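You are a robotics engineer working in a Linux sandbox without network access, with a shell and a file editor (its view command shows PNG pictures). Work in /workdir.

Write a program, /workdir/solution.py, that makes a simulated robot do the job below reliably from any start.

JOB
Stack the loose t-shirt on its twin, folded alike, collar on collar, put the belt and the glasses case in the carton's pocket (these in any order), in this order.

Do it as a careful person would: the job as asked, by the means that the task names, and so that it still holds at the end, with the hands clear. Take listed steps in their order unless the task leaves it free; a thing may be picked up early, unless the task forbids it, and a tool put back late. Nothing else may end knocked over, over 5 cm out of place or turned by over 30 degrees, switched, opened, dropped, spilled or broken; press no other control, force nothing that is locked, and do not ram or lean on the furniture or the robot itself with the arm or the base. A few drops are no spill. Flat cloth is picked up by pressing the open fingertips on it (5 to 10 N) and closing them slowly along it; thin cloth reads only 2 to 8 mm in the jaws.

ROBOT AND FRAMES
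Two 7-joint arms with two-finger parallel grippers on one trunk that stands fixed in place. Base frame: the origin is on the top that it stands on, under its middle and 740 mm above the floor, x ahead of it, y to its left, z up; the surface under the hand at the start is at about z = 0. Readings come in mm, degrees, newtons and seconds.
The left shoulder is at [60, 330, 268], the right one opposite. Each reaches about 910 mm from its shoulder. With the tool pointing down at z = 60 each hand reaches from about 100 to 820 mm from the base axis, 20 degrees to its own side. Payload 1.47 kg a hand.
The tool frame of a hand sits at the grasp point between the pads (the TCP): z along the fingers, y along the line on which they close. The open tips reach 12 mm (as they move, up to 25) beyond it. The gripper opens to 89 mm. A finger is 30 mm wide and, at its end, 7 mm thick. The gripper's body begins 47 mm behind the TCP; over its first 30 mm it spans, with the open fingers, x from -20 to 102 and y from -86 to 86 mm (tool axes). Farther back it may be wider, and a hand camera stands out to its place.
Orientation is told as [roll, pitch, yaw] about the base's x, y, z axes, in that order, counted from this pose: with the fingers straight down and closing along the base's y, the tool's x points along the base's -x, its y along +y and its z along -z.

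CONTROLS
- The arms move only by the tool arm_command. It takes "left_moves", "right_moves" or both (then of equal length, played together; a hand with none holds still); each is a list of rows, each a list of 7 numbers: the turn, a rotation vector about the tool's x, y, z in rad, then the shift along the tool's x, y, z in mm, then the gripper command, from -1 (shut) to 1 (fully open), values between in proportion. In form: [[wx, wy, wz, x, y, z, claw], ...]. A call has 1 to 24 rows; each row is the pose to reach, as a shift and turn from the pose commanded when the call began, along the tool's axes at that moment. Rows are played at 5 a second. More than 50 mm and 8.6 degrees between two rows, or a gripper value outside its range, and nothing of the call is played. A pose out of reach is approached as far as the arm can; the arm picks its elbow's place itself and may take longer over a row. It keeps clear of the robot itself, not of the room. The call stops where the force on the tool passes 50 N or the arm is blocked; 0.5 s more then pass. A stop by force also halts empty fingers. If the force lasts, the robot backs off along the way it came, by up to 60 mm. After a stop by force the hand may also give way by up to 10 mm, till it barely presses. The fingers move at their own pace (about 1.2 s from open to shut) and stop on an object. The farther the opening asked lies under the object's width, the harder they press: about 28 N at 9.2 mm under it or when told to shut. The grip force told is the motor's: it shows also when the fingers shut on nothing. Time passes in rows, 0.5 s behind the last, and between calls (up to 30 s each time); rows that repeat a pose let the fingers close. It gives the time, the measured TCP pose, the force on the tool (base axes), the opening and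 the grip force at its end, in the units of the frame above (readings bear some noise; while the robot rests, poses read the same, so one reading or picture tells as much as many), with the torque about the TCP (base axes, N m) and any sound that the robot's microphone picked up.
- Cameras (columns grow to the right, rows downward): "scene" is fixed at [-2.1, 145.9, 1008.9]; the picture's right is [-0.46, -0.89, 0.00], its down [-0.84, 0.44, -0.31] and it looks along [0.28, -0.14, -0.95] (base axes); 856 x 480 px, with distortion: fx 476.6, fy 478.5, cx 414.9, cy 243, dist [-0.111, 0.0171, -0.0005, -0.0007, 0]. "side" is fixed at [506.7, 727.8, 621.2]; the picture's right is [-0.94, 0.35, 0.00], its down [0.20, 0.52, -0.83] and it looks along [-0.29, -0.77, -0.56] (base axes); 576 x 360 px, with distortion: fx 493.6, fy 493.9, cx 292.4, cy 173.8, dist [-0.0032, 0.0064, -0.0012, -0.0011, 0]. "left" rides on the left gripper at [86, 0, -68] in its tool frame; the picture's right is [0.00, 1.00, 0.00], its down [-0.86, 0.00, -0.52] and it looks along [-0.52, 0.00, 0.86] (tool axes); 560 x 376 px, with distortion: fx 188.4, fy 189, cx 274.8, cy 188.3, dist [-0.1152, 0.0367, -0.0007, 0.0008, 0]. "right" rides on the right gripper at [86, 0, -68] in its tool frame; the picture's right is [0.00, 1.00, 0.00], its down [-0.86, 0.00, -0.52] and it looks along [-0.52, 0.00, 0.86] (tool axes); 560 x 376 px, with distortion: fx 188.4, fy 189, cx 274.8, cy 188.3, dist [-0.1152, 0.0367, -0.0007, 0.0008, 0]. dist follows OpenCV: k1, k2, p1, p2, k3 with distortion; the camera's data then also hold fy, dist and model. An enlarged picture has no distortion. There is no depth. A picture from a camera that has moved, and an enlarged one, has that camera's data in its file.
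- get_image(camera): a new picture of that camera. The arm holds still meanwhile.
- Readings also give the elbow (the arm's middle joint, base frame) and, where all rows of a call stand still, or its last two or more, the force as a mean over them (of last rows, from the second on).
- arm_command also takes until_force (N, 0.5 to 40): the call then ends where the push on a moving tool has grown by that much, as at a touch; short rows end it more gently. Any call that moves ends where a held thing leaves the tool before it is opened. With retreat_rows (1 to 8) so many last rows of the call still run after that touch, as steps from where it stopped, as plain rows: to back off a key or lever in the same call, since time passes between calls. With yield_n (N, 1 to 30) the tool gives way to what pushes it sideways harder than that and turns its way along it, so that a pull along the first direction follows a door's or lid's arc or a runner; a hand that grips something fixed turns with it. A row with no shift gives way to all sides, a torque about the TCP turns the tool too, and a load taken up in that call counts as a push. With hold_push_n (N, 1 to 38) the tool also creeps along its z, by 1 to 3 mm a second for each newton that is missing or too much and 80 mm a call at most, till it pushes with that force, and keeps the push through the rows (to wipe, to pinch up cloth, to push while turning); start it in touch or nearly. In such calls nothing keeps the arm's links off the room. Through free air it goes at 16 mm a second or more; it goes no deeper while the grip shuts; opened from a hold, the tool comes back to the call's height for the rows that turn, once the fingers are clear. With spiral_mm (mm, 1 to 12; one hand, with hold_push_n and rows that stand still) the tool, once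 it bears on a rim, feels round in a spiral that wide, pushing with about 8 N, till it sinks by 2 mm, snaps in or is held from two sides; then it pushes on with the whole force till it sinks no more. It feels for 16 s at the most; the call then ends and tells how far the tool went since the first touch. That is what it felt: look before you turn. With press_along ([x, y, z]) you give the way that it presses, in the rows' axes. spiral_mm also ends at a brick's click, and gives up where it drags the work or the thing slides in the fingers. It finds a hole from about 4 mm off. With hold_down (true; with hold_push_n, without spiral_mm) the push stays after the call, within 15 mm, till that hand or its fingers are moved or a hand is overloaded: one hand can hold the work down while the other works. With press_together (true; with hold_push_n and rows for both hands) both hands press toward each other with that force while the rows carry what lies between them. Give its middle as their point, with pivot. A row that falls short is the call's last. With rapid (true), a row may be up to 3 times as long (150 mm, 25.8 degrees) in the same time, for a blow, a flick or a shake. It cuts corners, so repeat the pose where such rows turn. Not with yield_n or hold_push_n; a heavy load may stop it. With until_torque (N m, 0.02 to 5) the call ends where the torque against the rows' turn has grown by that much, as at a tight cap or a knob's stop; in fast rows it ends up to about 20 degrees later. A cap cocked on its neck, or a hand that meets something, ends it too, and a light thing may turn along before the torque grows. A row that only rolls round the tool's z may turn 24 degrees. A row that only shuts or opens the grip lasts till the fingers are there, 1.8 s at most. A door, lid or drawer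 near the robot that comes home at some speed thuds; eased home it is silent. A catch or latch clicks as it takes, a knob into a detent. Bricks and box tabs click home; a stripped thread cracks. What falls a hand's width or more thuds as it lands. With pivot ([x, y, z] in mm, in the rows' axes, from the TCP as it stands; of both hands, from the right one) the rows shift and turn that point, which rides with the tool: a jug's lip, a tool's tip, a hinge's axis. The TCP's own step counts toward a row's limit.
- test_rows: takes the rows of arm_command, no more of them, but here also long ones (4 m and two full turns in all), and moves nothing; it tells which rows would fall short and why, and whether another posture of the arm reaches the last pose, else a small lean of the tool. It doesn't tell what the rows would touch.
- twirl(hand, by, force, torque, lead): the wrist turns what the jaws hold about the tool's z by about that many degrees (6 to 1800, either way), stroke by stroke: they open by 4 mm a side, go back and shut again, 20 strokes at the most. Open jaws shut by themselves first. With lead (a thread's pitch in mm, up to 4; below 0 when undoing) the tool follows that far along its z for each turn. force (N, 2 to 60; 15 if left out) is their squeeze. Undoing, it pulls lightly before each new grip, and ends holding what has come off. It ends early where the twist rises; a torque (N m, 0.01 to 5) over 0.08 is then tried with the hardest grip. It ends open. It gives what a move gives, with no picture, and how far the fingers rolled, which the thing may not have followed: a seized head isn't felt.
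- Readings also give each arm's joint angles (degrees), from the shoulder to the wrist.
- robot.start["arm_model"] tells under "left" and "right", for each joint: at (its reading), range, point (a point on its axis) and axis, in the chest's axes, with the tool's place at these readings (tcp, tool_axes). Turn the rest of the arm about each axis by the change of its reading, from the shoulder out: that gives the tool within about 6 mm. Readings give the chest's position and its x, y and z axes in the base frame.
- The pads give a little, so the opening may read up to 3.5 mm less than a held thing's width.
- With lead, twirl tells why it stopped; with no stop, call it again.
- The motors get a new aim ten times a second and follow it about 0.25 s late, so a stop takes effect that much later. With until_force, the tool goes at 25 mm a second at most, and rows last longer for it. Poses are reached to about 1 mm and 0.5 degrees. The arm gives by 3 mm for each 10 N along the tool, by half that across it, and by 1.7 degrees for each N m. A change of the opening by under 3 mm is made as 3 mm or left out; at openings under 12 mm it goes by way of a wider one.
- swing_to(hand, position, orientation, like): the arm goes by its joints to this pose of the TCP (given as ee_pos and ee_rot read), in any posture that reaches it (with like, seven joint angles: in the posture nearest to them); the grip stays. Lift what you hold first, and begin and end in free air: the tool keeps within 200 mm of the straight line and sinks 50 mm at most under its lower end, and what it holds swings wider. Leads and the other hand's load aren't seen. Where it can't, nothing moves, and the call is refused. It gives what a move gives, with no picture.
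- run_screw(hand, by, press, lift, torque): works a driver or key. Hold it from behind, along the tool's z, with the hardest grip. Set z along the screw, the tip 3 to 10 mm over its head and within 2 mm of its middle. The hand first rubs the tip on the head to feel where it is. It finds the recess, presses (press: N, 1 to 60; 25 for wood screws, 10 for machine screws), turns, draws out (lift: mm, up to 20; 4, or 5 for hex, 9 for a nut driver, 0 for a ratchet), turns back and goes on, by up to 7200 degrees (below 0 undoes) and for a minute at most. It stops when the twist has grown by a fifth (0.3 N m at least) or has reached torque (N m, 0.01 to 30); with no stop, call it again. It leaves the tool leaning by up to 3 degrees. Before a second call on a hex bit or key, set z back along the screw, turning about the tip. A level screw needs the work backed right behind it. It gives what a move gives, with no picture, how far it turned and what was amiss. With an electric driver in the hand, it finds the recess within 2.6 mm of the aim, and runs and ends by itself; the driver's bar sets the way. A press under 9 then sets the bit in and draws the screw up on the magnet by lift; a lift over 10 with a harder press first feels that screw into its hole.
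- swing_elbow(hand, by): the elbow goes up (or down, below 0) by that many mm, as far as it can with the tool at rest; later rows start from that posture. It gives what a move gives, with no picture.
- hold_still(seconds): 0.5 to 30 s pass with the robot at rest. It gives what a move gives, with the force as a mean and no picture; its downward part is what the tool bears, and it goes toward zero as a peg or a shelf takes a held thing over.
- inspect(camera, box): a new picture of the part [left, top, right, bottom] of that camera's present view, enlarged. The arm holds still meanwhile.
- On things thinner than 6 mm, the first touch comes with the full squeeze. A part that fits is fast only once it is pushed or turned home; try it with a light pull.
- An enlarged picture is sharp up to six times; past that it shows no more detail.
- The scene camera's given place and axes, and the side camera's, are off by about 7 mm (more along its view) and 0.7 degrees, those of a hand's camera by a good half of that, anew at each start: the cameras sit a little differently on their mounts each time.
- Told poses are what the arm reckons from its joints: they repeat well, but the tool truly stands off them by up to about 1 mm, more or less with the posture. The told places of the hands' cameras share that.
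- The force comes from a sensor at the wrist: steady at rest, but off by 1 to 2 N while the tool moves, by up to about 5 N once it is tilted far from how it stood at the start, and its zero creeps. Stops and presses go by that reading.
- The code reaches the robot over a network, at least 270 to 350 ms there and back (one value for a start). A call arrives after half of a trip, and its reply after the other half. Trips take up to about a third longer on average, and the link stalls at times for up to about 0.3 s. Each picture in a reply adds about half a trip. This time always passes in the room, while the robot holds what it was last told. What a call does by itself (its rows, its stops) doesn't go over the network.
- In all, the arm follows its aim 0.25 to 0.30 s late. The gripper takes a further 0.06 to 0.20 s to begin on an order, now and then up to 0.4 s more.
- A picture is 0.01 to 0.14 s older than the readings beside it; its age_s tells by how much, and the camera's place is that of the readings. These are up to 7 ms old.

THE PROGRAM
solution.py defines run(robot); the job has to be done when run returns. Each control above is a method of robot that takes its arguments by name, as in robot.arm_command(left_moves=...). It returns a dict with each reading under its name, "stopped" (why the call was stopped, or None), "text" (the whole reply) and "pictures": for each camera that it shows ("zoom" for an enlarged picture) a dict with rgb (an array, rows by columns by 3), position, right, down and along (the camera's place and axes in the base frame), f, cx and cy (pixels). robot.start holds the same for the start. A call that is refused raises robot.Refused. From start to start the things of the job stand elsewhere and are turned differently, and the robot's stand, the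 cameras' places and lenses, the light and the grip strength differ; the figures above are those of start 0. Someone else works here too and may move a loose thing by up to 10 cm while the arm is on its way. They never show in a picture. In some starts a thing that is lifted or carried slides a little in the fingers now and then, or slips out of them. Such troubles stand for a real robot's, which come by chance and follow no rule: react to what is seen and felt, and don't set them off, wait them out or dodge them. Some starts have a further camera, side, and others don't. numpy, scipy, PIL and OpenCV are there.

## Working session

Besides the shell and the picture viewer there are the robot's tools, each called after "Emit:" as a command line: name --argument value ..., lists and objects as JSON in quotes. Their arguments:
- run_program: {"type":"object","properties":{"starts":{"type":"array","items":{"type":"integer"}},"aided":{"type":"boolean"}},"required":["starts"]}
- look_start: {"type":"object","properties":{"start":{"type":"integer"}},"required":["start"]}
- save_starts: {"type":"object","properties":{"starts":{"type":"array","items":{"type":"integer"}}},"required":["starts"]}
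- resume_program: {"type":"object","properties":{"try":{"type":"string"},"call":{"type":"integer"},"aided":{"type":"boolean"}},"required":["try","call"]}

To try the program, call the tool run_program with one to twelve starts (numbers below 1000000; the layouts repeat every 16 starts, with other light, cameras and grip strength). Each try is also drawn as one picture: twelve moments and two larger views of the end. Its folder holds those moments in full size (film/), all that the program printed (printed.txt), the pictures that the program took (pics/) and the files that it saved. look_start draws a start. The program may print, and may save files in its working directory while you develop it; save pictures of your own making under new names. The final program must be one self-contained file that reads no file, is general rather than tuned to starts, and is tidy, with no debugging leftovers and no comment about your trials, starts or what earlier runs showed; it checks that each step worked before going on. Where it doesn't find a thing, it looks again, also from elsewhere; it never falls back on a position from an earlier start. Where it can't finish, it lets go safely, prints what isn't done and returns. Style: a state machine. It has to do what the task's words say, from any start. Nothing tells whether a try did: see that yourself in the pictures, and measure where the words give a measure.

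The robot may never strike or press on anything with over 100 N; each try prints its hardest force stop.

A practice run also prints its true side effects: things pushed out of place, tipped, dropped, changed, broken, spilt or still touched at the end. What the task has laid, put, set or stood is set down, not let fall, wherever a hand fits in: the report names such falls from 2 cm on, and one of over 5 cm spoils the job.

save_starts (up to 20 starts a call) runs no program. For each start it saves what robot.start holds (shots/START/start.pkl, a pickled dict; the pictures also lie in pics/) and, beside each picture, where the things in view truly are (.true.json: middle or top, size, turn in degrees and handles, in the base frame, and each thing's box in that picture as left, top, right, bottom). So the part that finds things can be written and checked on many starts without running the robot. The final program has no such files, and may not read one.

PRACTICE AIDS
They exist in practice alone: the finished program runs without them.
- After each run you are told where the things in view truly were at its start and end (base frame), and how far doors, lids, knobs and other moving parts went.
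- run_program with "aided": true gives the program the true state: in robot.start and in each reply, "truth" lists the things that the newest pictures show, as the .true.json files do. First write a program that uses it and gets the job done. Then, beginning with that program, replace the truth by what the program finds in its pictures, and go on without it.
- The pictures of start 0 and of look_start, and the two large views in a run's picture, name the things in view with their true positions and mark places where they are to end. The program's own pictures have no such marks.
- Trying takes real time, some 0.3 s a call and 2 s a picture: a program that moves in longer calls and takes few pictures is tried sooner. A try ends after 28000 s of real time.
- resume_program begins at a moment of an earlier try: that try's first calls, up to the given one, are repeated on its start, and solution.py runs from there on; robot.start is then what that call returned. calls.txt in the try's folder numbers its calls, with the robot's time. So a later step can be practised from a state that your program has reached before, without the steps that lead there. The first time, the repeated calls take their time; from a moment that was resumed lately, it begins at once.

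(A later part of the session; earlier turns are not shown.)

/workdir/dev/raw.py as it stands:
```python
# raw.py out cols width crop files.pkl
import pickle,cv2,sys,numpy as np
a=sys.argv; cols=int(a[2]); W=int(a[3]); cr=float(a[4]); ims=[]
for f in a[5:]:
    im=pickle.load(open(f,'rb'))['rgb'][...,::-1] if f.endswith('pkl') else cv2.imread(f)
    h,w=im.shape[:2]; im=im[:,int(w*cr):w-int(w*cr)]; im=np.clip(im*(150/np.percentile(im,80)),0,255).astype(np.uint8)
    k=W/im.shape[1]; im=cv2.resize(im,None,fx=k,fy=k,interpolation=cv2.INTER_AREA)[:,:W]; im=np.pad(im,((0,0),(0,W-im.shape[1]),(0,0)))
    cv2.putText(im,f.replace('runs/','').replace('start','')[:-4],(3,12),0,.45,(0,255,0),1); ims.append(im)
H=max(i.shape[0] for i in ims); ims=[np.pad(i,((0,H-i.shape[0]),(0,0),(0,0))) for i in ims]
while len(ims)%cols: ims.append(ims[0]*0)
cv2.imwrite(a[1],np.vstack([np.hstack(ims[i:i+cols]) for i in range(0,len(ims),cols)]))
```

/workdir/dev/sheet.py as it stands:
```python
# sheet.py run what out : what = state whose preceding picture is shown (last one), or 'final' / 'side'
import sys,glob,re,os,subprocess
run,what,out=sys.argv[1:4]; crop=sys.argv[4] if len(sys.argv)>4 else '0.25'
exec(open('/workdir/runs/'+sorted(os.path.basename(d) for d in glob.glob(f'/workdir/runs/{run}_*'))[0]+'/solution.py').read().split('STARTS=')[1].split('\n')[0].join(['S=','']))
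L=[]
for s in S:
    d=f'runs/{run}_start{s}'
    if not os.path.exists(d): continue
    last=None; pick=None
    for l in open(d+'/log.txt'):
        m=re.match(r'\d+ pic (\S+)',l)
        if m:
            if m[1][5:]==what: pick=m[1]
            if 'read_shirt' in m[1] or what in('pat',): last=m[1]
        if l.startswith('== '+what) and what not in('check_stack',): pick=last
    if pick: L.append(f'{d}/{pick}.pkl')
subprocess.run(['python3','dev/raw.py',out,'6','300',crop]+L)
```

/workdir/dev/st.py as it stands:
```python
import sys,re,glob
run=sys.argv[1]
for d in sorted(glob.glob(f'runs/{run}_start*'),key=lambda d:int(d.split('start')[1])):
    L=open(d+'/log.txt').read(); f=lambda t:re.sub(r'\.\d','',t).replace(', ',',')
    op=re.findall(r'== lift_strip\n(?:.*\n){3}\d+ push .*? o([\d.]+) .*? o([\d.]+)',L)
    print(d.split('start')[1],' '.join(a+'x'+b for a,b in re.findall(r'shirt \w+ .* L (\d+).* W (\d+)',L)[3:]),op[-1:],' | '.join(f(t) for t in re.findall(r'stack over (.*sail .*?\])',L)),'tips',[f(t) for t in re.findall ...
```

Emit:
run_program --starts '[352,353,354,355,356,357,358,360,361,363,365,366]'

```text
start 352: the program ran to its end; ended at 1257 s after 426 calls; force stops 1, the hardest at 50 N; side effects: none; picture: runs/030_start352/film.png
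truly, at the start (base frame, mm): yellow t-shirt middle [536.0, -81.0, 30.0], its own corners (two of the hem, then the upper outer ends) [[505.0, -103.0, 7.0], [533.0, -100.0, 1.0], [609.0, -153.0, 1.0], [488.0, 11.0, 1.0]], the middle of its top edge [573.0, -47.0, 1.0], 21% lying open; belt middle [129.0, 42.0, 13.0], turned -114.0 degrees; carton's pocket top [446.0, 108.0, 4.0], turned -88.0 degrees; glasses case middle [225.0, 121.0, 18.0], turned 17.0 degrees; folded yellow t-shirt middle [437.0, 269.0, 14.0], turned -88.0 degrees; returns carton middle [441.0, 227.0, 23.0], turned -88.0 degrees
truly, at the end (base frame, mm): yellow t-shirt middle [409.0, -187.0, 5.0], its own corners (two of the hem, then the upper outer ends) [[633.0, -86.0, 20.0], [584.0, -377.0, 4.0], [272.0, -373.0, 16.0], [398.0, 11.0, 18.0]], the middle of its top edge [244.0, -132.0, 2.0], 85% lying open; belt middle [129.0, 42.0, 13.0], turned -114.0 degrees; carton's pocket top [453.0, 108.0, 4.0], turned -88.0 degrees; glasses case middle [224.0, 122.0, 18.0], turned 17.0 degrees; little bottle middle [324.0, -497.0, 39.0], turned -45.0 degrees; little bottle middle [456.0, -501.0, 39.0], turned -120.0 degrees; soap middle [390.0, -525.0, 28.0], turned -82.0 degrees; nail brush middle [324.0, -565.0, 35.0], turned -96.0 degrees; little bottle middle [456.0, -565.0, 39.0], turned -95.0 degrees; scrap tray middle [378.0, 517.0, 20.0], turned -90.0 degrees; soap middle [390.0, -605.0, 28.0], turned -96.0 degrees; little bottle middle [456.0, -629.0, 39.0], turned -70.0 degrees; gift box middle [338.0, -565.0, 17.0], turned 0.0 degrees; blue roller middle [398.0, 654.0, 40.0], turned -90.0 degrees; folded yellow t-shirt middle [445.0, 269.0, 14.0], turned -88.0 degrees; returns carton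 middle [448.0, 227.0, 23.0], turned -88.0 degrees
spread_from_cuff: a move ended early (stopped in row 9 (left hand): the force on the tool passed its limit at 50 N (the readings are from after the stop); the commanded pose is now the measured one)
fold_first_side: a move ended early (out of reach)
fold_first_side: a move ended early (out of reach)
fold_first_side: a move ended early (out of reach)
fold_first_side: a move ended early (out of reach)
fold_first_side: a move ended early (out of reach)
fold_first_side: a move ended early (out of reach)
fold_first_side: a move ended early (out of reach)
Not done: the t-shirt is not stacked neatly on its twin.
Not done: the glasses case is not in the pocket.
Not done: the belt is not in the pocket.

start 353: the program ran to its end; ended at 412 s after 176 calls; force stops 0; side effects: none; picture: runs/030_start353/film.png
truly, at the start (base frame, mm): yellow t-shirt middle [431.0, 84.0, 30.0], its own corners (two of the hem, then the upper outer ends) [[404.0, 58.0, 8.0], [431.0, 65.0, 1.0], [514.0, 23.0, 1.0], [371.0, 170.0, 1.0]], the middle of its top edge [463.0, 123.0, 1.0], 22% lying open; belt middle [192.0, 356.0, 13.0], turned -164.0 degrees; carton's pocket top [463.0, 307.0, 4.0], turned -92.0 degrees; glasses case middle [209.0, 522.0, 18.0], turned 22.0 degrees; thumb nut middle [311.0, 985.0, 70.0], turned -90.0 degrees; scrap tray middle [378.0, 717.0, 20.0], turned -90.0 degrees; guide bar middle [311.0, 985.0, 54.0], turned -90.0 degrees; returns carton middle [466.0, 426.0, 23.0], turned -92.0 degrees; little bottle middle [456.0, -301.0, 39.0], turned -120.0 degrees; blue roller middle [398.0, 854.0, 40.0], turned -90.0 degrees
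truly, at the end (base frame, mm): yellow t-shirt middle [460.0, 467.0, 38.0], its own corners (two of the hem, then the upper outer ends) [[539.0, 476.0, 40.0], [514.0, 425.0, 26.0], [494.0, 428.0, 45.0], [510.0, 527.0, 35.0]], the middle of its top edge [578.0, 470.0, 26.0], 28% lying open; belt middle [391.0, 312.0, 17.0], turned 73.0 degrees; carton's pocket top [462.0, 307.0, 4.0], turned -92.0 degrees; glasses case middle [518.0, 303.0, 22.0], turned -93.0 degrees; little bottle middle [456.0, -429.0, 39.0], turned -70.0 degrees; soap middle [390.0, -405.0, 28.0], turned -96.0 degrees; nail brush middle [324.0, -365.0, 35.0], turned -96.0 degrees; little bottle middle [456.0, -365.0, 39.0], turned -95.0 degrees; folded yellow t-shirt middle [467.0, 470.0, 14.0], turned -93.0 degrees; returns carton middle [467.0, 426.0, 23.0], turned -92.0 degrees; soap middle [390.0, -325.0, 28.0], turned -82.0 degrees; little bottle middle [324.0, -297.0, 39.0], turned -45.0 degrees; little bottle middle [456.0, -301.0, 39.0], turned -120.0 degrees; gift box middle [338.0, -365.0, 17.0], turned 0.0 degrees; pink towel middle [339.0, -646.0, 4.0], its own corners [[188.0, -502.0, 3.0], [196.0, -780.0, 7.0], [487.0, -793.0, 3.0], [487.0, -497.0, 3.0]], 97% lying open; scrap tray middle [378.0, 717.0, 20.0], turned -90.0 degrees

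start 354: the program ran to its end; ended at 601 s after 211 calls; force stops 0; side effects: none; picture: runs/030_start354/film.png
truly, at the start (base frame, mm): yellow t-shirt middle [463.0, -113.0, 30.0], its own corners (two of the hem, then the upper outer ends) [[428.0, -127.0, 7.0], [455.0, -131.0, 1.0], [516.0, -202.0, 1.0], [440.0, -12.0, 1.0]], the middle of its top edge [507.0, -90.0, 1.0], 21% lying open; belt middle [243.0, 125.0, 13.0], turned -174.0 degrees; carton's pocket top [433.0, 116.0, 4.0], turned -90.0 degrees; glasses case middle [176.0, 239.0, 18.0], turned 157.0 degrees; folded yellow t-shirt middle [430.0, 278.0, 14.0], turned -91.0 degrees; returns carton middle [433.0, 235.0, 23.0], turned -90.0 degrees; scrap tray middle [378.0, 517.0, 20.0], turned -90.0 degrees
truly, at the end (base frame, mm): yellow t-shirt middle [394.0, -173.0, 5.0], its own corners (two of the hem, then the upper outer ends) [[553.0, 49.0, 2.0], [652.0, -254.0, 11.0], [345.0, -354.0, 1.0], [263.0, -61.0, 1.0]], the middle of its top edge [203.0, -230.0, 2.0], 93% lying open; belt middle [243.0, 125.0, 13.0], turned -174.0 degrees; carton's pocket top [433.0, 116.0, 4.0], turned -90.0 degrees; glasses case middle [176.0, 239.0, 18.0], turned 157.0 degrees; little bottle middle [324.0, -497.0, 39.0], turned -45.0 degrees; little bottle middle [456.0, -501.0, 39.0], turned -120.0 degrees; soap middle [390.0, -525.0, 28.0], turned -82.0 degrees; nail brush middle [324.0, -565.0, 35.0], turned -96.0 degrees; little bottle middle [456.0, -565.0, 39.0], turned -95.0 degrees; soap middle [390.0, -605.0, 28.0], turned -96.0 degrees; little bottle middle [456.0, -629.0, 39.0], turned -70.0 degrees; gift box middle [338.0, -565.0, 17.0], turned 0.0 degrees
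flatten: a move ended early (out of reach)

start 355: the program ran to its end; ended at 348 s after 156 calls; force stops 0; side effects: none; picture: runs/030_start355/film.png
truly, at the start (base frame, mm): yellow t-shirt middle [456.0, -105.0, 30.0], its own corners (two of the hem, then the upper outer ends) [[419.0, -113.0, 7.0], [446.0, -121.0, 1.0], [495.0, -200.0, 1.0], [448.0, -1.0, 1.0]], the middle of its top edge [503.0, -88.0, 1.0], 21% lying open; belt middle [217.0, 68.0, 13.0], turned 11.0 degrees; carton's pocket top [457.0, 116.0, 4.0], turned -91.0 degrees; glasses case middle [80.0, 150.0, 18.0], turned -31.0 degrees; returns carton middle [460.0, 235.0, 23.0], turned -91.0 degrees; folded yellow t-shirt middle [458.0, 277.0, 14.0], turned -92.0 degrees
truly, at the end (base frame, mm): yellow t-shirt middle [457.0, 283.0, 37.0], its own corners (two of the hem, then the upper outer ends) [[550.0, 304.0, 33.0], [540.0, 239.0, 31.0], [494.0, 233.0, 41.0], [501.0, 343.0, 35.0]], the middle of its top edge [568.0, 280.0, 26.0], 27% lying open; belt middle [387.0, 117.0, 17.0], turned -20.0 degrees; carton's pocket top [457.0, 116.0, 4.0], turned -91.0 degrees; glasses case middle [514.0, 116.0, 22.0], turned -91.0 degrees; little bottle middle [406.0, -501.0, 39.0], turned -120.0 degrees; soap middle [340.0, -525.0, 28.0], turned -82.0 degrees; little bottle middle [406.0, -565.0, 39.0], turned -95.0 degrees; little bottle middle [274.0, -497.0, 39.0], turned -45.0 degrees; nail brush middle [274.0, -565.0, 35.0], turned -96.0 degrees; soap middle [340.0, -605.0, 28.0], turned -96.0 degrees; scrap tray middle [328.0, 517.0, 20.0], turned -90.0 degrees; little bottle middle [406.0, -629.0, 39.0], turned -70.0 degrees; blue roller middle [348.0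, 654.0, 40.0], turned -90.0 degrees; gift box middle [288.0, -565.0, 17.0], turned 0.0 degrees; folded yellow t-shirt middle [460.0, 277.0, 14.0], turned -92.0 degrees; returns carton middle [460.0, 235.0, 23.0], turned -91.0 degrees

start 356: the program ran to its end; ended at 368 s after 154 calls; force stops 0; side effects: none; picture: runs/030_start356/film.png
truly, at the start (base frame, mm): yellow t-shirt middle [518.0, -103.0, 30.0], its own corners (two of the hem, then the upper outer ends) [[482.0, -115.0, 8.0], [510.0, -120.0, 1.0], [567.0, -193.0, 1.0], [500.0, 0.0, 1.0]], the middle of its top edge [563.0, -81.0, 2.0], 21% lying open; belt middle [139.0, 177.0, 13.0], turned -34.0 degrees; carton's pocket top [453.0, 116.0, 4.0], turned -92.0 degrees; glasses case middle [231.0, 173.0, 18.0], turned 179.0 degrees; returns carton middle [457.0, 235.0, 23.0], turned -92.0 degrees; folded yellow t-shirt middle [456.0, 278.0, 14.0], turned -92.0 degrees; little bottle middle [456.0, -501.0, 39.0], turned -120.0 degrees
truly, at the end (base frame, mm): yellow t-shirt middle [449.0, 285.0, 37.0], its own corners (two of the hem, then the upper outer ends) [[528.0, 292.0, 35.0], [531.0, 236.0, 34.0], [472.0, 241.0, 39.0], [518.0, 318.0, 36.0]], the middle of its top edge [561.0, 270.0, 26.0], 27% lying open; belt middle [377.0, 117.0, 17.0], turned -67.0 degrees; carton's pocket top [453.0, 116.0, 4.0], turned -92.0 degrees; glasses case middle [507.0, 112.0, 22.0], turned -93.0 degrees; little bottle middle [324.0, -497.0, 39.0], turned -45.0 degrees; little bottle middle [456.0, -501.0, 39.0], turned -120.0 degrees; soap middle [390.0, -525.0, 28.0], turned -82.0 degrees; nail brush middle [324.0, -565.0, 35.0], turned -96.0 degrees; little bottle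 middle [456.0, -565.0, 39.0], turned -95.0 degrees; scrap tray middle [378.0, 517.0, 20.0], turned -90.0 degrees; soap middle [390.0, -605.0, 28.0], turned -96.0 degrees; little bottle middle [456.0, -629.0, 39.0], turned -70.0 degrees; gift box middle [338.0, -565.0, 17.0], turned 0.0 degrees; blue roller middle [398.0, 654.0, 40.0], turned -90.0 degrees; folded yellow t-shirt middle [457.0, 278.0, 14.0], turned -92.0 degrees; returns carton middle [457.0, 235.0, 23.0], turned -92.0 degrees

start 357: the program ran to its end; ended at 1272 s after 457 calls; force stops 0; side effects: none; picture: runs/030_start357/film.png
truly, at the start (base frame, mm): yellow t-shirt middle [488.0, -113.0, 30.0], its own corners (two of the hem, then the upper outer ends) [[454.0, -129.0, 7.0], [481.0, -131.0, 1.0], [545.0, -199.0, 1.0], [461.0, -13.0, 1.0]], the middle of its top edge [531.0, -88.0, 1.0], 21% lying open; belt middle [227.0, 73.0, 13.0], turned -96.0 degrees; carton's pocket top [431.0, 110.0, 4.0], turned -92.0 degrees; glasses case middle [173.0, 235.0, 18.0], turned 42.0 degrees; folded yellow t-shirt middle [435.0, 272.0, 14.0], turned -93.0 degrees; returns carton middle [436.0, 229.0, 23.0], turned -92.0 degrees; scrap tray middle [378.0, 517.0, 20.0], turned -90.0 degrees
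truly, at the end (base frame, mm): yellow t-shirt middle [436.0, 275.0, 37.0], its own corners (two of the hem, then the upper outer ends) [[518.0, 289.0, 36.0], [502.0, 265.0, 40.0], [486.0, 221.0, 35.0], [482.0, 338.0, 38.0]], the middle of its top edge [554.0, 276.0, 22.0], 28% lying open; belt middle [360.0, 111.0, 17.0], turned -158.0 degrees; carton's pocket top [431.0, 111.0, 4.0], turned -92.0 degrees; glasses case middle [490.0, 110.0, 22.0], turned 88.0 degrees; little bottle middle [324.0, -497.0, 39.0], turned -45.0 degrees; little bottle middle [456.0, -501.0, 39.0], turned -120.0 degrees; soap middle [390.0, -525.0, 28.0], turned -82.0 degrees; nail brush middle [324.0, -565.0, 35.0], turned -96.0 degrees; little bottle middle [456.0, -565.0, 39.0], turned -95.0 degrees; scrap tray middle [378.0, 517.0, 20.0], turned -90.0 degrees; soap middle [390.0, -605.0, 28.0], turned -96.0 degrees; little bottle middle [456.0, -629.0, 39.0], turned -70.0 degrees; gift box middle [338.0, -565.0, 17.0], turned 0.0 degrees; blue roller middle [398.0, 654.0, 40.0], turned -90.0 degrees; folded yellow t-shirt middle [436.0, 272.0, 14.0], turned -93.0 degrees; returns carton middle [436.0, 230.0, 23.0], turned -92.0 degrees

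start 358: the program ran to its end; ended at 348 s after 156 calls; force stops 0; side effects: none; picture: runs/030_start358/film.png
truly, at the start (base frame, mm): yellow t-shirt middle [490.0, -109.0, 30.0], its own corners (two of the hem, then the upper outer ends) [[452.0, -110.0, 8.0], [476.0, -123.0, 1.0], [510.0, -210.0, 1.0], [502.0, -5.0, 1.0]], the middle of its top edge [539.0, -101.0, 1.0], 21% lying open; belt middle [187.0, 109.0, 13.0], turned -90.0 degrees; carton's pocket top [436.0, 104.0, 4.0], turned -89.0 degrees; glasses case middle [186.0, 244.0, 18.0], turned -31.0 degrees; folded yellow t-shirt middle [431.0, 266.0, 14.0], turned -89.0 degrees; returns carton middle [434.0, 223.0, 23.0], turned -89.0 degrees; scrap tray middle [378.0, 517.0, 20.0], turned -90.0 degrees
truly, at the end (base frame, mm): yellow t-shirt middle [434.0, 270.0, 37.0], its own corners (two of the hem, then the upper outer ends) [[526.0, 303.0, 32.0], [517.0, 174.0, 26.0], [489.0, 222.0, 31.0], [488.0, 307.0, 34.0]], the middle of its top edge [545.0, 276.0, 26.0], 29% lying open; belt middle [360.0, 103.0, 17.0], turned -118.0 degrees; carton's pocket top [437.0, 104.0, 4.0], turned -89.0 degrees; glasses case middle [485.0, 104.0, 22.0], turned 91.0 degrees; little bottle middle [324.0, -497.0, 39.0], turned -45.0 degrees; little bottle middle [456.0, -501.0, 39.0], turned -120.0 degrees; soap middle [390.0, -525.0, 28.0], turned -82.0 degrees; nail brush middle [324.0, -565.0, 35.0], turned -96.0 degrees; little bottle middle [456.0, -565.0, 39.0], turned -95.0 degrees; scrap tray middle [378.0, 517.0, 20.0], turned -90.0 degrees; soap middle [390.0, -605.0, 28.0], turned -96.0 degrees; little bottle middle [456.0, -629.0, 39.0], turned -70.0 degrees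; gift box middle [338.0, -565.0, 17.0], turned 0.0 degrees; blue roller middle [398.0, 654.0, 40.0], turned -90.0 degrees; folded yellow t-shirt middle [433.0, 266.0, 14.0], turned -89.0 degrees; returns carton middle [435.0, 223.0, 23.0], turned -89.0 degrees

start 360: the program ran to its end; ended at 1027 s after 378 calls; force stops 0; side effects: none; picture: runs/030_start360/film.png
truly, at the start (base frame, mm): yellow t-shirt middle [521.0, 205.0, 30.0], its own corners (two of the hem, then the upper outer ends) [[494.0, 179.0, 8.0], [521.0, 186.0, 1.0], [604.0, 145.0, 1.0], [460.0, 290.0, 1.0]], the middle of its top edge [552.0, 244.0, 1.0], 21% lying open; belt middle [140.0, 600.0, 13.0], turned 1.0 degrees; carton's pocket top [424.0, 409.0, 4.0], turned -91.0 degrees; glasses case middle [180.0, 440.0, 18.0], turned -99.0 degrees; little bottle middle [456.0, -201.0, 39.0], turned -120.0 degrees; little bottle middle [324.0, -197.0, 39.0], turned -45.0 degrees; soap middle [390.0, -225.0, 28.0], turned -82.0 degrees; scrap tray middle [378.0, 817.0, 20.0], turned -90.0 degrees; little bottle middle [456.0, -265.0, 39.0], turned -95.0 degrees; nail brush middle [324.0, -265.0, 35.0], turned -96.0 degrees
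truly, at the end (base frame, mm): yellow t-shirt middle [427.0, 574.0, 37.0], its own corners (two of the hem, then the upper outer ends) [[508.0, 621.0, 33.0], [453.0, 501.0, 44.0], [471.0, 522.0, 43.0], [456.0, 621.0, 37.0]], the middle of its top edge [549.0, 576.0, 22.0], 29% lying open; belt middle [356.0, 410.0, 17.0], turned -151.0 degrees; carton's pocket top [428.0, 410.0, 4.0], turned -91.0 degrees; glasses case middle [483.0, 410.0, 22.0], turned -91.0 degrees; returns carton middle [431.0, 529.0, 23.0], turned -91.0 degrees; little bottle middle [456.0, -329.0, 39.0], turned -70.0 degrees; pink towel middle [339.0, -546.0, 4.0], its own corners [[188.0, -402.0, 3.0], [196.0, -680.0, 7.0], [487.0, -693.0, 3.0], [487.0, -397.0, 3.0]], 97% lying open; soap middle [390.0, -305.0, 28.0], turned -96.0 degrees; folded yellow t-shirt middle [430.0, 573.0, 14.0], turned -92.0 degrees; nail brush middle [324.0, -265.0, 35.0], turned -96.0 degrees; little bottle middle [456.0, -265.0, 39.0], turned -95.0 degrees; soap middle [390.0, -225.0, 28.0], turned -82.0 degrees; gift box middle [338.0, -265.0, 17.0], turned 0.0 degrees; little bottle middle [324.0, -197.0, 39.0], turned -45.0 degrees; little bottle middle [456.0, -201.0, 39.0], turned -120.0 degrees
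land_strip: injected slip
spread_from_cuff: a move ended early (stopped in row 1 (left hand): the held thing left the tool; the commanded pose is now the measured one)

start 361: the program ran to its end; ended at 359 s after 161 calls; force stops 0; side effects: none; picture: runs/030_start361/film.png
truly, at the start (base frame, mm): yellow t-shirt middle [456.0, -116.0, 30.0], its own corners (two of the hem, then the upper outer ends) [[428.0, -141.0, 7.0], [455.0, -135.0, 1.0], [536.0, -180.0, 1.0], [399.0, -29.0, 1.0]], the middle of its top edge [489.0, -79.0, 1.0], 21% lying open; belt middle [193.0, 66.0, 13.0], turned -146.0 degrees; carton's pocket top [433.0, 116.0, 4.0], turned -90.0 degrees; glasses case middle [60.0, 162.0, 18.0], turned -151.0 degrees; folded yellow t-shirt middle [431.0, 277.0, 14.0], turned -91.0 degrees; returns carton middle [433.0, 235.0, 23.0], turned -90.0 degrees; scrap tray middle [378.0, 517.0, 20.0], turned -90.0 degrees; little bottle middle [456.0, -501.0, 39.0], turned -120.0 degrees
truly, at the end (base frame, mm): yellow t-shirt middle [427.0, 283.0, 37.0], its own corners (two of the hem, then the upper outer ends) [[514.0, 310.0, 32.0], [501.0, 224.0, 34.0], [471.0, 246.0, 36.0], [485.0, 309.0, 37.0]], the middle of its top edge [540.0, 278.0, 26.0], 29% lying open; belt middle [361.0, 118.0, 17.0], turned -176.0 degrees; carton's pocket top [433.0, 116.0, 4.0], turned -90.0 degrees; glasses case middle [486.0, 116.0, 22.0], turned -89.0 degrees; little bottle middle [324.0, -497.0, 39.0], turned -45.0 degrees; little bottle middle [456.0, -501.0, 39.0], turned -120.0 degrees; soap middle [390.0, -525.0, 28.0], turned -82.0 degrees; nail brush middle [324.0, -565.0, 35.0], turned -96.0 degrees; little bottle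 middle [456.0, -565.0, 39.0], turned -95.0 degrees; scrap tray middle [378.0, 517.0, 20.0], turned -90.0 degrees; soap middle [390.0, -605.0, 28.0], turned -96.0 degrees; little bottle middle [456.0, -629.0, 39.0], turned -70.0 degrees; gift box middle [338.0, -565.0, 17.0], turned 0.0 degrees; folded yellow t-shirt middle [432.0, 277.0, 14.0], turned -91.0 degrees; blue roller middle [398.0, 654.0, 40.0], turned -90.0 degrees; returns carton middle [433.0, 235.0, 23.0], turned -90.0 degrees

start 363: the program ran to its end; ended at 422 s after 175 calls; force stops 0; side effects: none; picture: runs/030_start363/film.png
truly, at the start (base frame, mm): yellow t-shirt middle [429.0, 187.0, 30.0], its own corners (two of the hem, then the upper outer ends) [[392.0, 180.0, 7.0], [418.0, 171.0, 1.0], [465.0, 91.0, 1.0], [425.0, 291.0, 1.0]], the middle of its top edge [477.0, 202.0, 1.0], 21% lying open; belt middle [178.0, 378.0, 13.0], turned -170.0 degrees; carton's pocket top [421.0, 417.0, 4.0], turned -89.0 degrees; glasses case middle [78.0, 536.0, 18.0], turned -162.0 degrees; little bottle middle [324.0, -197.0, 39.0], turned -45.0 degrees; little bottle middle [456.0, -201.0, 39.0], turned -120.0 degrees; soap middle [390.0, -225.0, 28.0], turned -82.0 degrees; scrap tray middle [378.0, 817.0, 20.0], turned -90.0 degrees; little bottle middle [456.0, -265.0, 39.0], turned -95.0 degrees; nail brush middle [324.0, -265.0, 35.0], turned -96.0 degrees
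truly, at the end (base frame, mm): yellow t-shirt middle [414.0, 582.0, 37.0], its own corners (two of the hem, then the upper outer ends) [[508.0, 621.0, 32.0], [495.0, 563.0, 36.0], [444.0, 527.0, 38.0], [459.0, 623.0, 35.0]], the middle of its top edge [526.0, 583.0, 26.0], 28% lying open; belt middle [350.0, 411.0, 17.0], turned 71.0 degrees; carton's pocket top [423.0, 418.0, 4.0], turned -89.0 degrees; glasses case middle [479.0, 420.0, 22.0], turned 91.0 degrees; returns carton middle [421.0, 537.0, 23.0], turned -89.0 degrees; little bottle middle [456.0, -329.0, 39.0], turned -70.0 degrees; pink towel middle [338.0, -546.0, 4.0], its own corners [[188.0, -402.0, 3.0], [196.0, -680.0, 7.0], [487.0, -693.0, 3.0], [487.0, -397.0, 3.0]], 97% lying open; soap middle [390.0, -305.0, 28.0], turned -96.0 degrees; folded yellow t-shirt middle [419.0, 580.0, 14.0], turned -89.0 degrees; nail brush middle [324.0, -265.0, 35.0], turned -96.0 degrees; little bottle middle [456.0, -265.0, 39.0], turned -95.0 degrees; soap middle [390.0, -225.0, 28.0], turned -82.0 degrees; gift box middle [338.0, -265.0, 17.0], turned 0.0 degrees; little bottle middle [324.0, -197.0, 39.0], turned -45.0 degrees; little bottle middle [456.0, -201.0, 39.0], turned -120.0 degrees

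start 365: the program ran to its end; ended at 364 s after 157 calls; force stops 0; side effects: none; picture: runs/030_start365/film.png
truly, at the start (base frame, mm): yellow t-shirt middle [459.0, -116.0, 30.0], its own corners (two of the hem, then the upper outer ends) [[425.0, -133.0, 8.0], [452.0, -135.0, 1.0], [519.0, -200.0, 1.0], [426.0, -17.0, 1.0]], the middle of its top edge [500.0, -89.0, 1.0], 21% lying open; belt middle [101.0, 72.0, 13.0], turned -163.0 degrees; carton's pocket top [421.0, 106.0, 4.0], turned -92.0 degrees; glasses case middle [88.0, 187.0, 18.0], turned -106.0 degrees; returns carton middle [425.0, 225.0, 23.0], turned -92.0 degrees; folded yellow t-shirt middle [424.0, 268.0, 14.0], turned -93.0 degrees; scrap tray middle [328.0, 517.0, 20.0], turned -90.0 degrees
truly, at the end (base frame, mm): yellow t-shirt middle [421.0, 267.0, 37.0], its own corners (two of the hem, then the upper outer ends) [[513.0, 284.0, 36.0], [496.0, 226.0, 33.0], [470.0, 251.0, 30.0], [464.0, 297.0, 33.0]], the middle of its top edge [534.0, 262.0, 26.0], 27% lying open; belt middle [357.0, 104.0, 17.0], turned 98.0 degrees; carton's pocket top [424.0, 104.0, 4.0], turned -93.0 degrees; glasses case middle [487.0, 99.0, 22.0], turned -94.0 degrees; little bottle middle [406.0, -501.0, 39.0], turned -120.0 degrees; soap middle [340.0, -525.0, 28.0], turned -82.0 degrees; little bottle middle [406.0, -565.0, 39.0], turned -95.0 degrees; little bottle middle [274.0, -497.0, 39.0], turned -45.0 degrees; nail brush middle [274.0, -565.0, 35.0], turned -96.0 degrees; soap middle [340.0, -605.0, 28.0], turned -96.0 degrees; scrap tray middle [328.0, 517.0, 20.0], turned -90.0 degrees; little bottle middle [406.0, -629.0, 39.0], turned -70.0 degrees;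 blue roller middle [348.0, 654.0, 40.0], turned -90.0 degrees; gift box middle [288.0, -565.0, 17.0], turned 0.0 degrees; folded yellow t-shirt middle [432.0, 266.0, 14.0], turned -94.0 degrees; returns carton middle [431.0, 223.0, 23.0], turned -93.0 degrees

start 366: the program ran to its end; ended at 403 s after 176 calls; force stops 0; side effects: none; picture: runs/030_start366/film.png
truly, at the start (base frame, mm): yellow t-shirt middle [467.0, -48.0, 30.0], its own corners (two of the hem, then the upper outer ends) [[431.0, -60.0, 7.0], [459.0, -65.0, 1.0], [516.0, -138.0, 1.0], [449.0, 55.0, 1.0]], the middle of its top edge [512.0, -26.0, 1.0], 22% lying open; belt middle [172.0, 134.0, 13.0], turned -139.0 degrees; carton's pocket top [503.0, 161.0, 4.0], turned -86.0 degrees; glasses case middle [257.0, 268.0, 18.0], turned -42.0 degrees; folded yellow t-shirt middle [489.0, 322.0, 14.0], turned -86.0 degrees; returns carton middle [495.0, 279.0, 23.0], turned -86.0 degrees; scrap tray middle [378.0, 567.0, 20.0], turned -90.0 degrees
truly, at the end (base frame, mm): yellow t-shirt middle [484.0, 325.0, 37.0], its own corners (two of the hem, then the upper outer ends) [[573.0, 362.0, 35.0], [572.0, 302.0, 29.0], [506.0, 304.0, 38.0], [514.0, 380.0, 33.0]], the middle of its top edge [595.0, 338.0, 26.0], 27% lying open; belt middle [432.0, 153.0, 17.0], turned -165.0 degrees; carton's pocket top [504.0, 161.0, 4.0], turned -85.0 degrees; glasses case middle [561.0, 164.0, 22.0], turned -86.0 degrees; little bottle middle [324.0, -447.0, 39.0], turned -45.0 degrees; soap middle [390.0, -475.0, 28.0], turned -82.0 degrees; nail brush middle [324.0, -515.0, 35.0], turned -96.0 degrees; little bottle middle [456.0, -451.0, 39.0], turned -120.0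 degrees; little bottle middle [456.0, -515.0, 39.0], turned -95.0 degrees; soap middle [390.0, -555.0, 28.0], turned -96.0 degrees; little bottle middle [456.0, -579.0, 39.0], turned -70.0 degrees; gift box middle [338.0, -515.0, 17.0], turned 0.0 degrees; scrap tray middle [378.0, 567.0, 20.0], turned -90.0 degrees; folded yellow t-shirt middle [489.0, 322.0, 14.0], turned -86.0 degrees; returns carton middle [494.0, 280.0, 23.0], turned -85.0 degrees; blue roller middle [398.0, 704.0, 40.0], turned -90.0 degrees
```

```bash
cd /workdir; python3 dev/st.py 030 | cut -c1-330; python3 dev/pile.py 030; python3 dev/raw.py /tmp/a.png 8 235 0.17 $(ls runs/030_start352/p*read_shirt.pkl | head -32); sed -n '/== spread/,$p' runs/030_start352/log.txt | head -42 | sed 's/ j\[[^]]*\]//g' | cut -c1-170
```

```text
352 429x256 428x169 253x276 386x170 191x402 191x365 178x428 335x170 199x439 281x343 330x165 300x396 227x434 174x373 301x319 421x318 149x369 220x479 405x317 406x317 405x318 406x317 406x317 405x318 405x317 [('6.8', '6.8')] [[21,-0],[-4,26]] sail [23,6] | [[12,2],[1,26]] sail [18,3] tips ['[122,4]'] top ["Trouble('a move ended earl
353 433x244 433x172 434x173 [('6.4', '6.7')] [[8,-5],[4,7]] sail [14,3] | [[12,-1],[4,8]] sail [15,1] tips ['[119,8]'] top 
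354 170x366 239x411 282x408 435x423 269x431 160x427 275x389 334x323 182x418 307x385 317x323 430x324 []  tips [] top ["Trouble('a move ended early (out of reach)')"]
355 435x256 437x176 [('5.9', '6.8')] [[7,2],[-7,-2]] sail [12,5] | [[5,3],[-4,-2]] sail [11,5] tips ['[115,3]'] top 
356 438x245 437x184 [('5.9', '7.1')] [[1,6],[3,1]] sail [4,9] | [[5,6],[5,5]] sail [8,6] tips ['[111,-5]'] top 
357 429x258 431x179 225x324 187x367 233x450 253x331 165x392 268x403 348x445 165x333 281x408 250x478 190x327 316x398 301x314 428x317 372x234 310x370 314x317 426x322 428x256 435x176 [('6.7', '7.0')] [[15,3],[-8,-3]] sail [20,2] | [[15,3],[-7,-3]] sail [22,1] | [[16,1],[-6,-2]] sail [20,5] | [[19,0],[-3,-3]] sail [22,4] tips ['[125
358 437x252 437x183 [('6.5', '5.9')] [[16,7],[-7,10]] sail [21,14] | [[16,5],[-4,13]] sail [20,12] tips ['[124,5]'] top 
360 429x258 433x177 432x177 262x148 315x186 301x391 353x317 430x310 249x339 274x431 166x406 198x365 308x321 402x328 405x245 423x183 423x184 [('7.1', '6.0')] [[15,5],[-1,-3]] sail [21,9] | [[15,4],[-0,-4]] sail [21,10] | [[12,3],[0,-3]] sail [23,8] tips ['[122,4]'] top ["Trouble('injected slip')", "Trouble('a move ended early (st
361 434x248 434x178 [('6.7', '6.7')] [[16,12],[1,-3]] sail [22,14] | [[15,11],[1,-3]] sail [23,14] | [[15,5],[4,-3]] sail [21,12] tips ['[121,-0]'] top 
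363 428x249 429x180 429x180 [('6.7', '6.7')] [[6,5],[-2,0]] sail [9,6] | [[5,6],[-0,1]] sail [10,3] tips ['[114,-4]'] top 
365 435x253 432x173 [('6.3', '6.3')] [[4,-2],[-1,2]] sail [8,9] | [[3,0],[4,4]] sail [5,8] tips ['[111,-2]'] top 
366 437x257 434x176 434x175 [('7.1', '7.1')] [[11,5],[-5,-2]] sail [14,4] | [[10,1],[-3,-1]] sail [15,1] tips ['[120,8]'] top 
030_start352 twin [222. 183.] front,left,back,right [13  3  1 26] tips [123.   5.] sail [-0.  4.] rise 123.0
030_start353 twin [219. 181.] front,left,back,right [13 -1  4  8] tips [119.   9.] sail [-3.  2.] rise 123.0
030_start355 twin [220. 183.] front,left,back,right [ 6  3 -4 -2] tips [115.   4.] sail [-7.  5.] rise 123.0
030_start356 twin [219. 181.] front,left,back,right [5 6 5 6] tips [111.  -6.] sail [-11.   6.] rise 122.0
030_start357 twin [220. 182.] front,left,back,right [20  1 -4 -4] tips [125.  10.] sail [3. 4.] rise 122.0
030_start358 twin [219. 181.] front,left,back,right [17  5 -5 13] tips [125.   6.] sail [ 1. 13.] rise 123.0
030_start360 twin [220. 182.] front,left,back,right [13  3  0 -3] tips [122.   5.] sail [5. 9.] rise 118.0
030_start361 twin [218. 182.] front,left,back,right [16  6  4 -4] tips [122.  -0.] sail [ 3. 12.] rise 119.0
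030_start363 twin [219. 182.] front,left,back,right [ 6  6 -1  1] tips [115.  -4.] sail [-8.  4.] rise 123.0
030_start365 twin [219. 182.] front,left,back,right [4 0 5 5] tips [112.  -2.] sail [-13.   8.] rise 125.0
030_start366 twin [220. 182.] front,left,back,right [11  2 -3 -1] tips [120.   9.] sail [-4.  2.] rise 124.0
[ 11.    3.1   0.4   4.1 119.    3.1  -3.2   6.3] [5.  2.5 3.7 8.7 4.7 5.2 5.8 3.6]
== spread
cuffs [478.6, -0.2] [614.3, -150.2]
19 arm_c t=41 l[380,180,255] F[0,0,0] o88.9 r[564,-201,225] F[0,0,0] o88.9
20 arm_c t=43 r[614,-151,34] F[0,0,0] o35.6
21 push t=53 r[615,-150,30] F[-2,0,7] o7.3
22 arm_c t=55 r[595,-240,51] F[0,0,0] o6.5
23 arm_c t=58 l[478,0,34] F[0,0,0] o35.9
24 push t=63 l[479,-2,27] F[0,0,6] o3.1
25 arm_c t=66 l[558,-45,365] F[0,0,0] o3.1 r[560,-335,366] F[0,0,0] o6.5
26 arm_c t=67 l[559,-38,365] F[-1,0,0] o3.1 r[560,-342,366] F[0,0,0] o6.5
27 arm_c t=68 l[558,-30,366] F[0,0,0] o3.1 r[560,-351,365] F[0,0,0] o6.5
28 arm_c t=70 l[560,-22,365] F[0,0,0] o3.1 r[560,-359,366] F[0,0,0] o6.5
29 arm_c t=71 l[560,-15,366] F[0,0,0] o3.1 r[560,-367,366] F[0,0,0] o6.5
30 arm_c t=72 l[560,-7,366] F[0,0,0] o3.1 r[560,-375,365] F[0,0,0] o6.5
31 arm_c t=73 l[560,1,365] F[0,0,0] o3.1 r[560,-382,366] F[0,0,0] o6.5
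32 arm_c t=74 l[560,9,366] F[0,0,1] o3.1 r[560,-391,366] F[0,0,0] o6.5
33 arm_c t=76 l[560,17,365] F[0,0,0] o3.1 r[560,-398,365] F[0,1,0] o6.5
34 arm_c t=77 l[559,25,365] F[0,-1,0] o3.1 r[560,-406,365] F[0,2,0] o6.5
half 216 1.4
35 arm_c t=82 l[306,21,38] F[0,0,1] o3.1 r[305,-403,39] F[0,1,0] o6.5
36 arm_c t=84 l[305,21,38] F[0,1,1] o29.9 r[305,-403,39] F[0,0,0] o30.4
37 arm_c t=86 l[306,21,188] F[0,0,0] o29.9 r[306,-403,189] F[0,0,0] o30.4
== read_shirt
38 arm_c t=89 l[355,-191,392] F[0,0,0] o88.4 r[380,-470,326] F[0,0,0] o30.4
39 pic p039_read_shirt []
shirt x [557.0, -208.5] 0.0 L 276.0 W 387.0 A 84947.5 False True [[104, 136], [129, 190], [236, 214]]
== flatten
40 arm_c t=94 l[505,-127,195] F[0,0,1] o88.4 r[464,-377,196] F[0,0,0] o30.4
41 arm_c t=96 l[545,-126,34] F[0,0,0] o29.9 r[504,-377,35] F[0,0,0] o30.4
42 push t=105 l[545,-129,27] F[-1,0,6] o4.7 r[505,-377,27] F[-2,0,6] o5.7
43 arm_c t=109 l[300,-78,489] F[0,0,0] o4.4 r[381,-319,491] F[0,0,0] o2.9
44 arm_c t=113 l[120,-141,479] F[0,0,0] o4.4 r[209,-383,480] F[0,0,0] o2.9
45 arm_c t=118 l[546,6,45] F[0,0,0] o4.4 r[628,-233,46] F[0,0,0] o2.9
46 arm_c t=120 l[546,6,45] F[0,0,0] o26.5 r[628,-233,46] F[0,0,0] o25.5
47 arm_c t=122 l[546,7,114] F[0,0,0] o26.5 r[628,-232,116] F[0,0,0] o25.5
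== read_shirt
48 arm_c t=123 l[547,7,175] F[0,0,0] o26.5 r[629,-232,177] F[0,0,0] o25.5
49 arm_c t=128 l[350,-172,391] F[0,1,0] o88.4 r[380,-470,327] F[0,0,0] o25.5
50 pic p050_read_shirt []
shirt x [609.5, -111.6] 20.4 L 429.7 W 319.4 A 134476.5 False True [[159, 154], [160, 160], [179, 155]]
== fold_first_side
neck [-431.5, 6.1]
```

View /tmp/a.png

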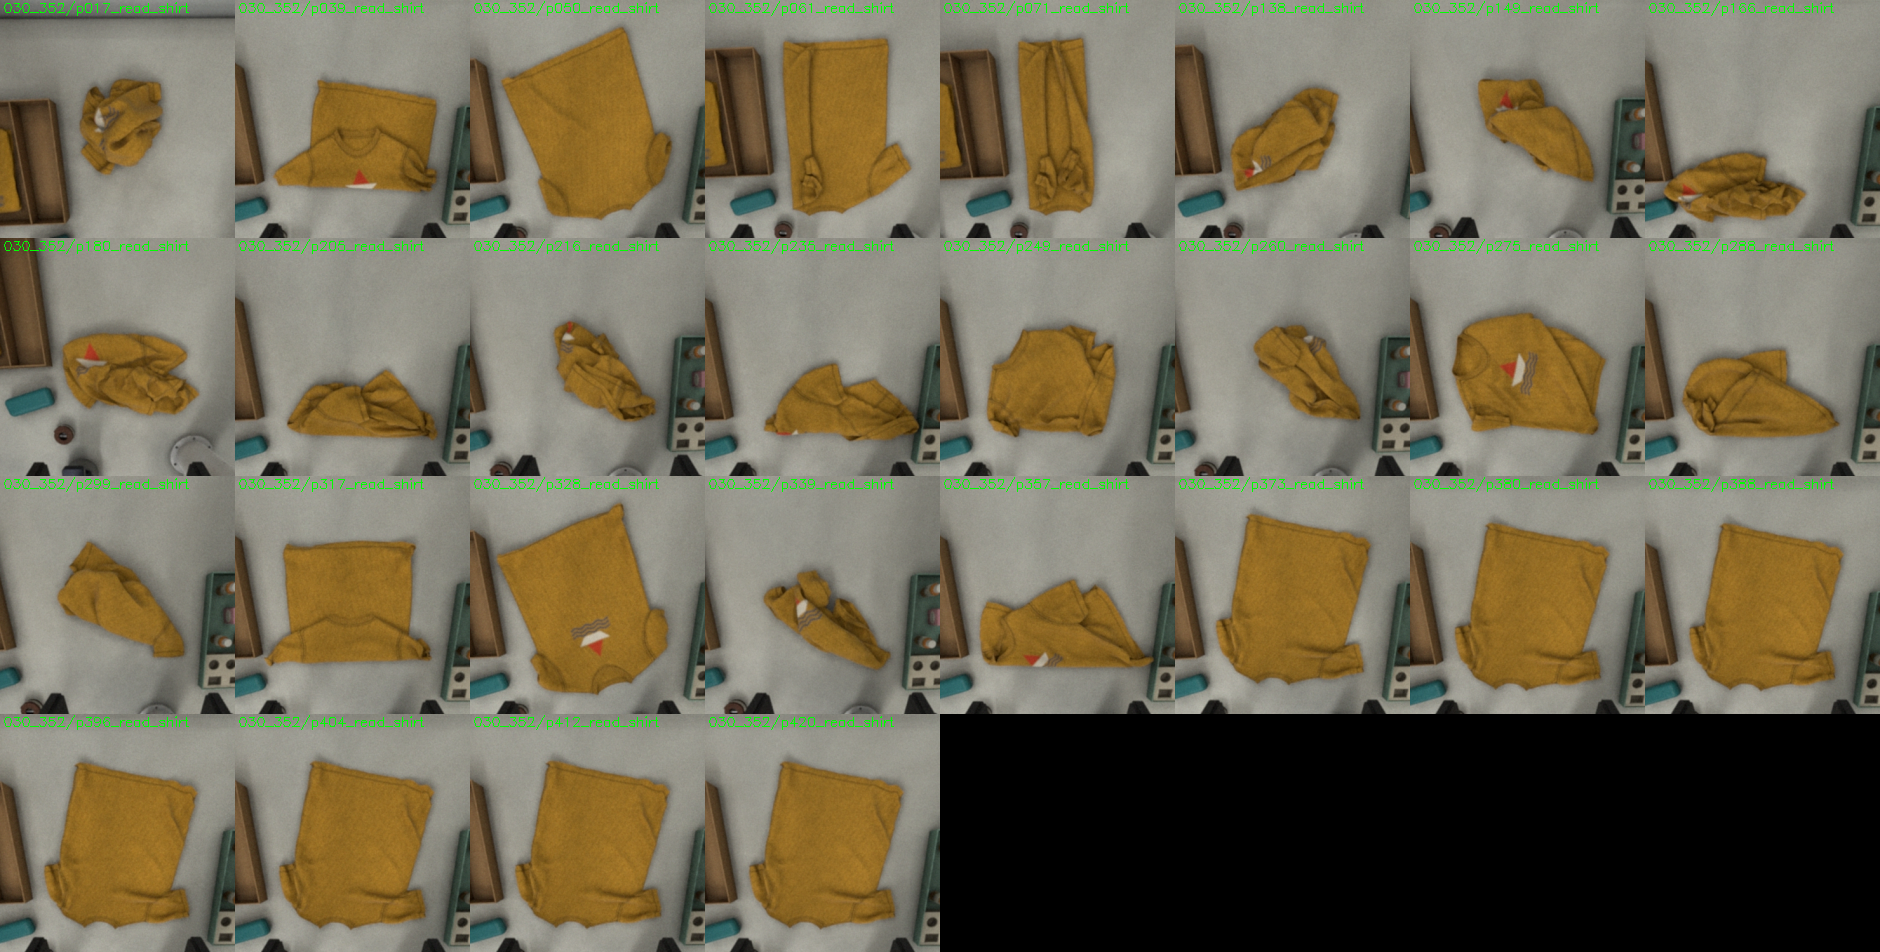

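```bash
cd /workdir; d=runs/030_start352; grep -h "landing \[" runs/030_start*/log.txt | tr '\n' ' '; echo; grep -B3 "TROUBLE" $d/log.txt | head -9 | cut -c1-330; python3 dev/raw.py /tmp/a.png 5 376 0.1 $d/p071_read_shirt.pkl $(ls $d/p*check_landing.pkl $d/p*check_stack.pkl $d/p*side1.pkl) runs/030_start358/p*{check_landing,side1}.pkl;  python3 dev/sheet.py 030 check_stack /tmp/b.png 0.2; python3 dev/sheet.py 030 lift_strip /tmp/c.png 0.25
```

```text
81 pic p081_check_landing [] 82 pic p082_check_landing [] landing [2.8, 26.1] 86 pic p086_check_landing [] 87 pic p087_check_landing [] landing [2.9, 15.2] 91 pic p091_check_landing [] 92 pic p092_check_landing [] landing [3.4, 20.1] 92 pic p092_check_landing [] 93 pic p093_check_landing [] landing [4.6, 6.1] 82 pic p082_check_landing [] 83 pic p083_check_landing [] landing [1.2, 4.5] 80 pic p080_check_landing [] 81 pic p081_check_landing [] landing [1.8, 0.5] 80 pic p080_check_landing [] 81 pic p081_check_landing [] landing [1.4, 8.0] 383 pic p383_check_landing [] 384 pic p384_check_landing [] landing [0.5, 8.0] 81 pic p081_check_landing [] 82 pic p082_check_landing [] landing [3.8, 11.8] 287 pic p287_check_landing [] 288 pic p288_check_landing [] landing [1.0, 8.1] 80 pic p080_check_landing [] 81 pic p081_check_landing [] landing [4.3, 2.9] 91 pic p091_check_landing [] 92 pic p092_check_landing [] landing [2.0, 4.1] 82 pic p082_check_landing [] 83 pic p083_check_landing [] landing [0.9, 7.7] 92 pic p092_check_landing [] 93 pic p093_check_landing [] landing [1.9, 10.2] 
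169 push t=466 r[372,-148,28] F[-2,0,8] o6.5 j[7,5,22,152,-4,24,-57]
170 arm_c t=468 r[350,-240,53] F[0,0,0] o3.1 j[3,-11,16,162,6,28,-77]
171 arm_c t=471 l[267,70,60] F[0,2,4] o36.4 j[68,-7,-18,156,-4,31,10] stops so far: 1, the hardest at 50 N stopped in row 9 (left hand): the force on the tool passed its limit at 50 N (the readings are from after the stop); the commanded pose is now the measured one
TROUBLE Trouble('a move ended early (stopped in row 9 (left hand): the force on the tool passed its limit at 50 N (the readings are from after the stop); the commanded pose is now the measured one)')
--
374 arm_c t=1120 l[616,-98,200] F[-1,1,1] o87.9 j[41,49,-7,51,5,75,21] stops so far: 1, the hardest at 50 N
375 swing t=1123 r[361,-23,255] F[0,0,0] o29.6 j[44,-9,1,122,0,67,60] stops so far: 1, the hardest at 50 N
376 arm_c t=1124 r[355,-15,239] F[0,1,0] o29.6 j[45,-8,2,124,0,64,61] right hand out of reach, approached as far as the arm can: row 1 (row 1: the arm would meet the other arm; short by 16.0 mm and 0.0 degrees) stops so far: 1, the hardest at 50 N
TROUBLE Trouble('a move ended early (out of reach)')
```

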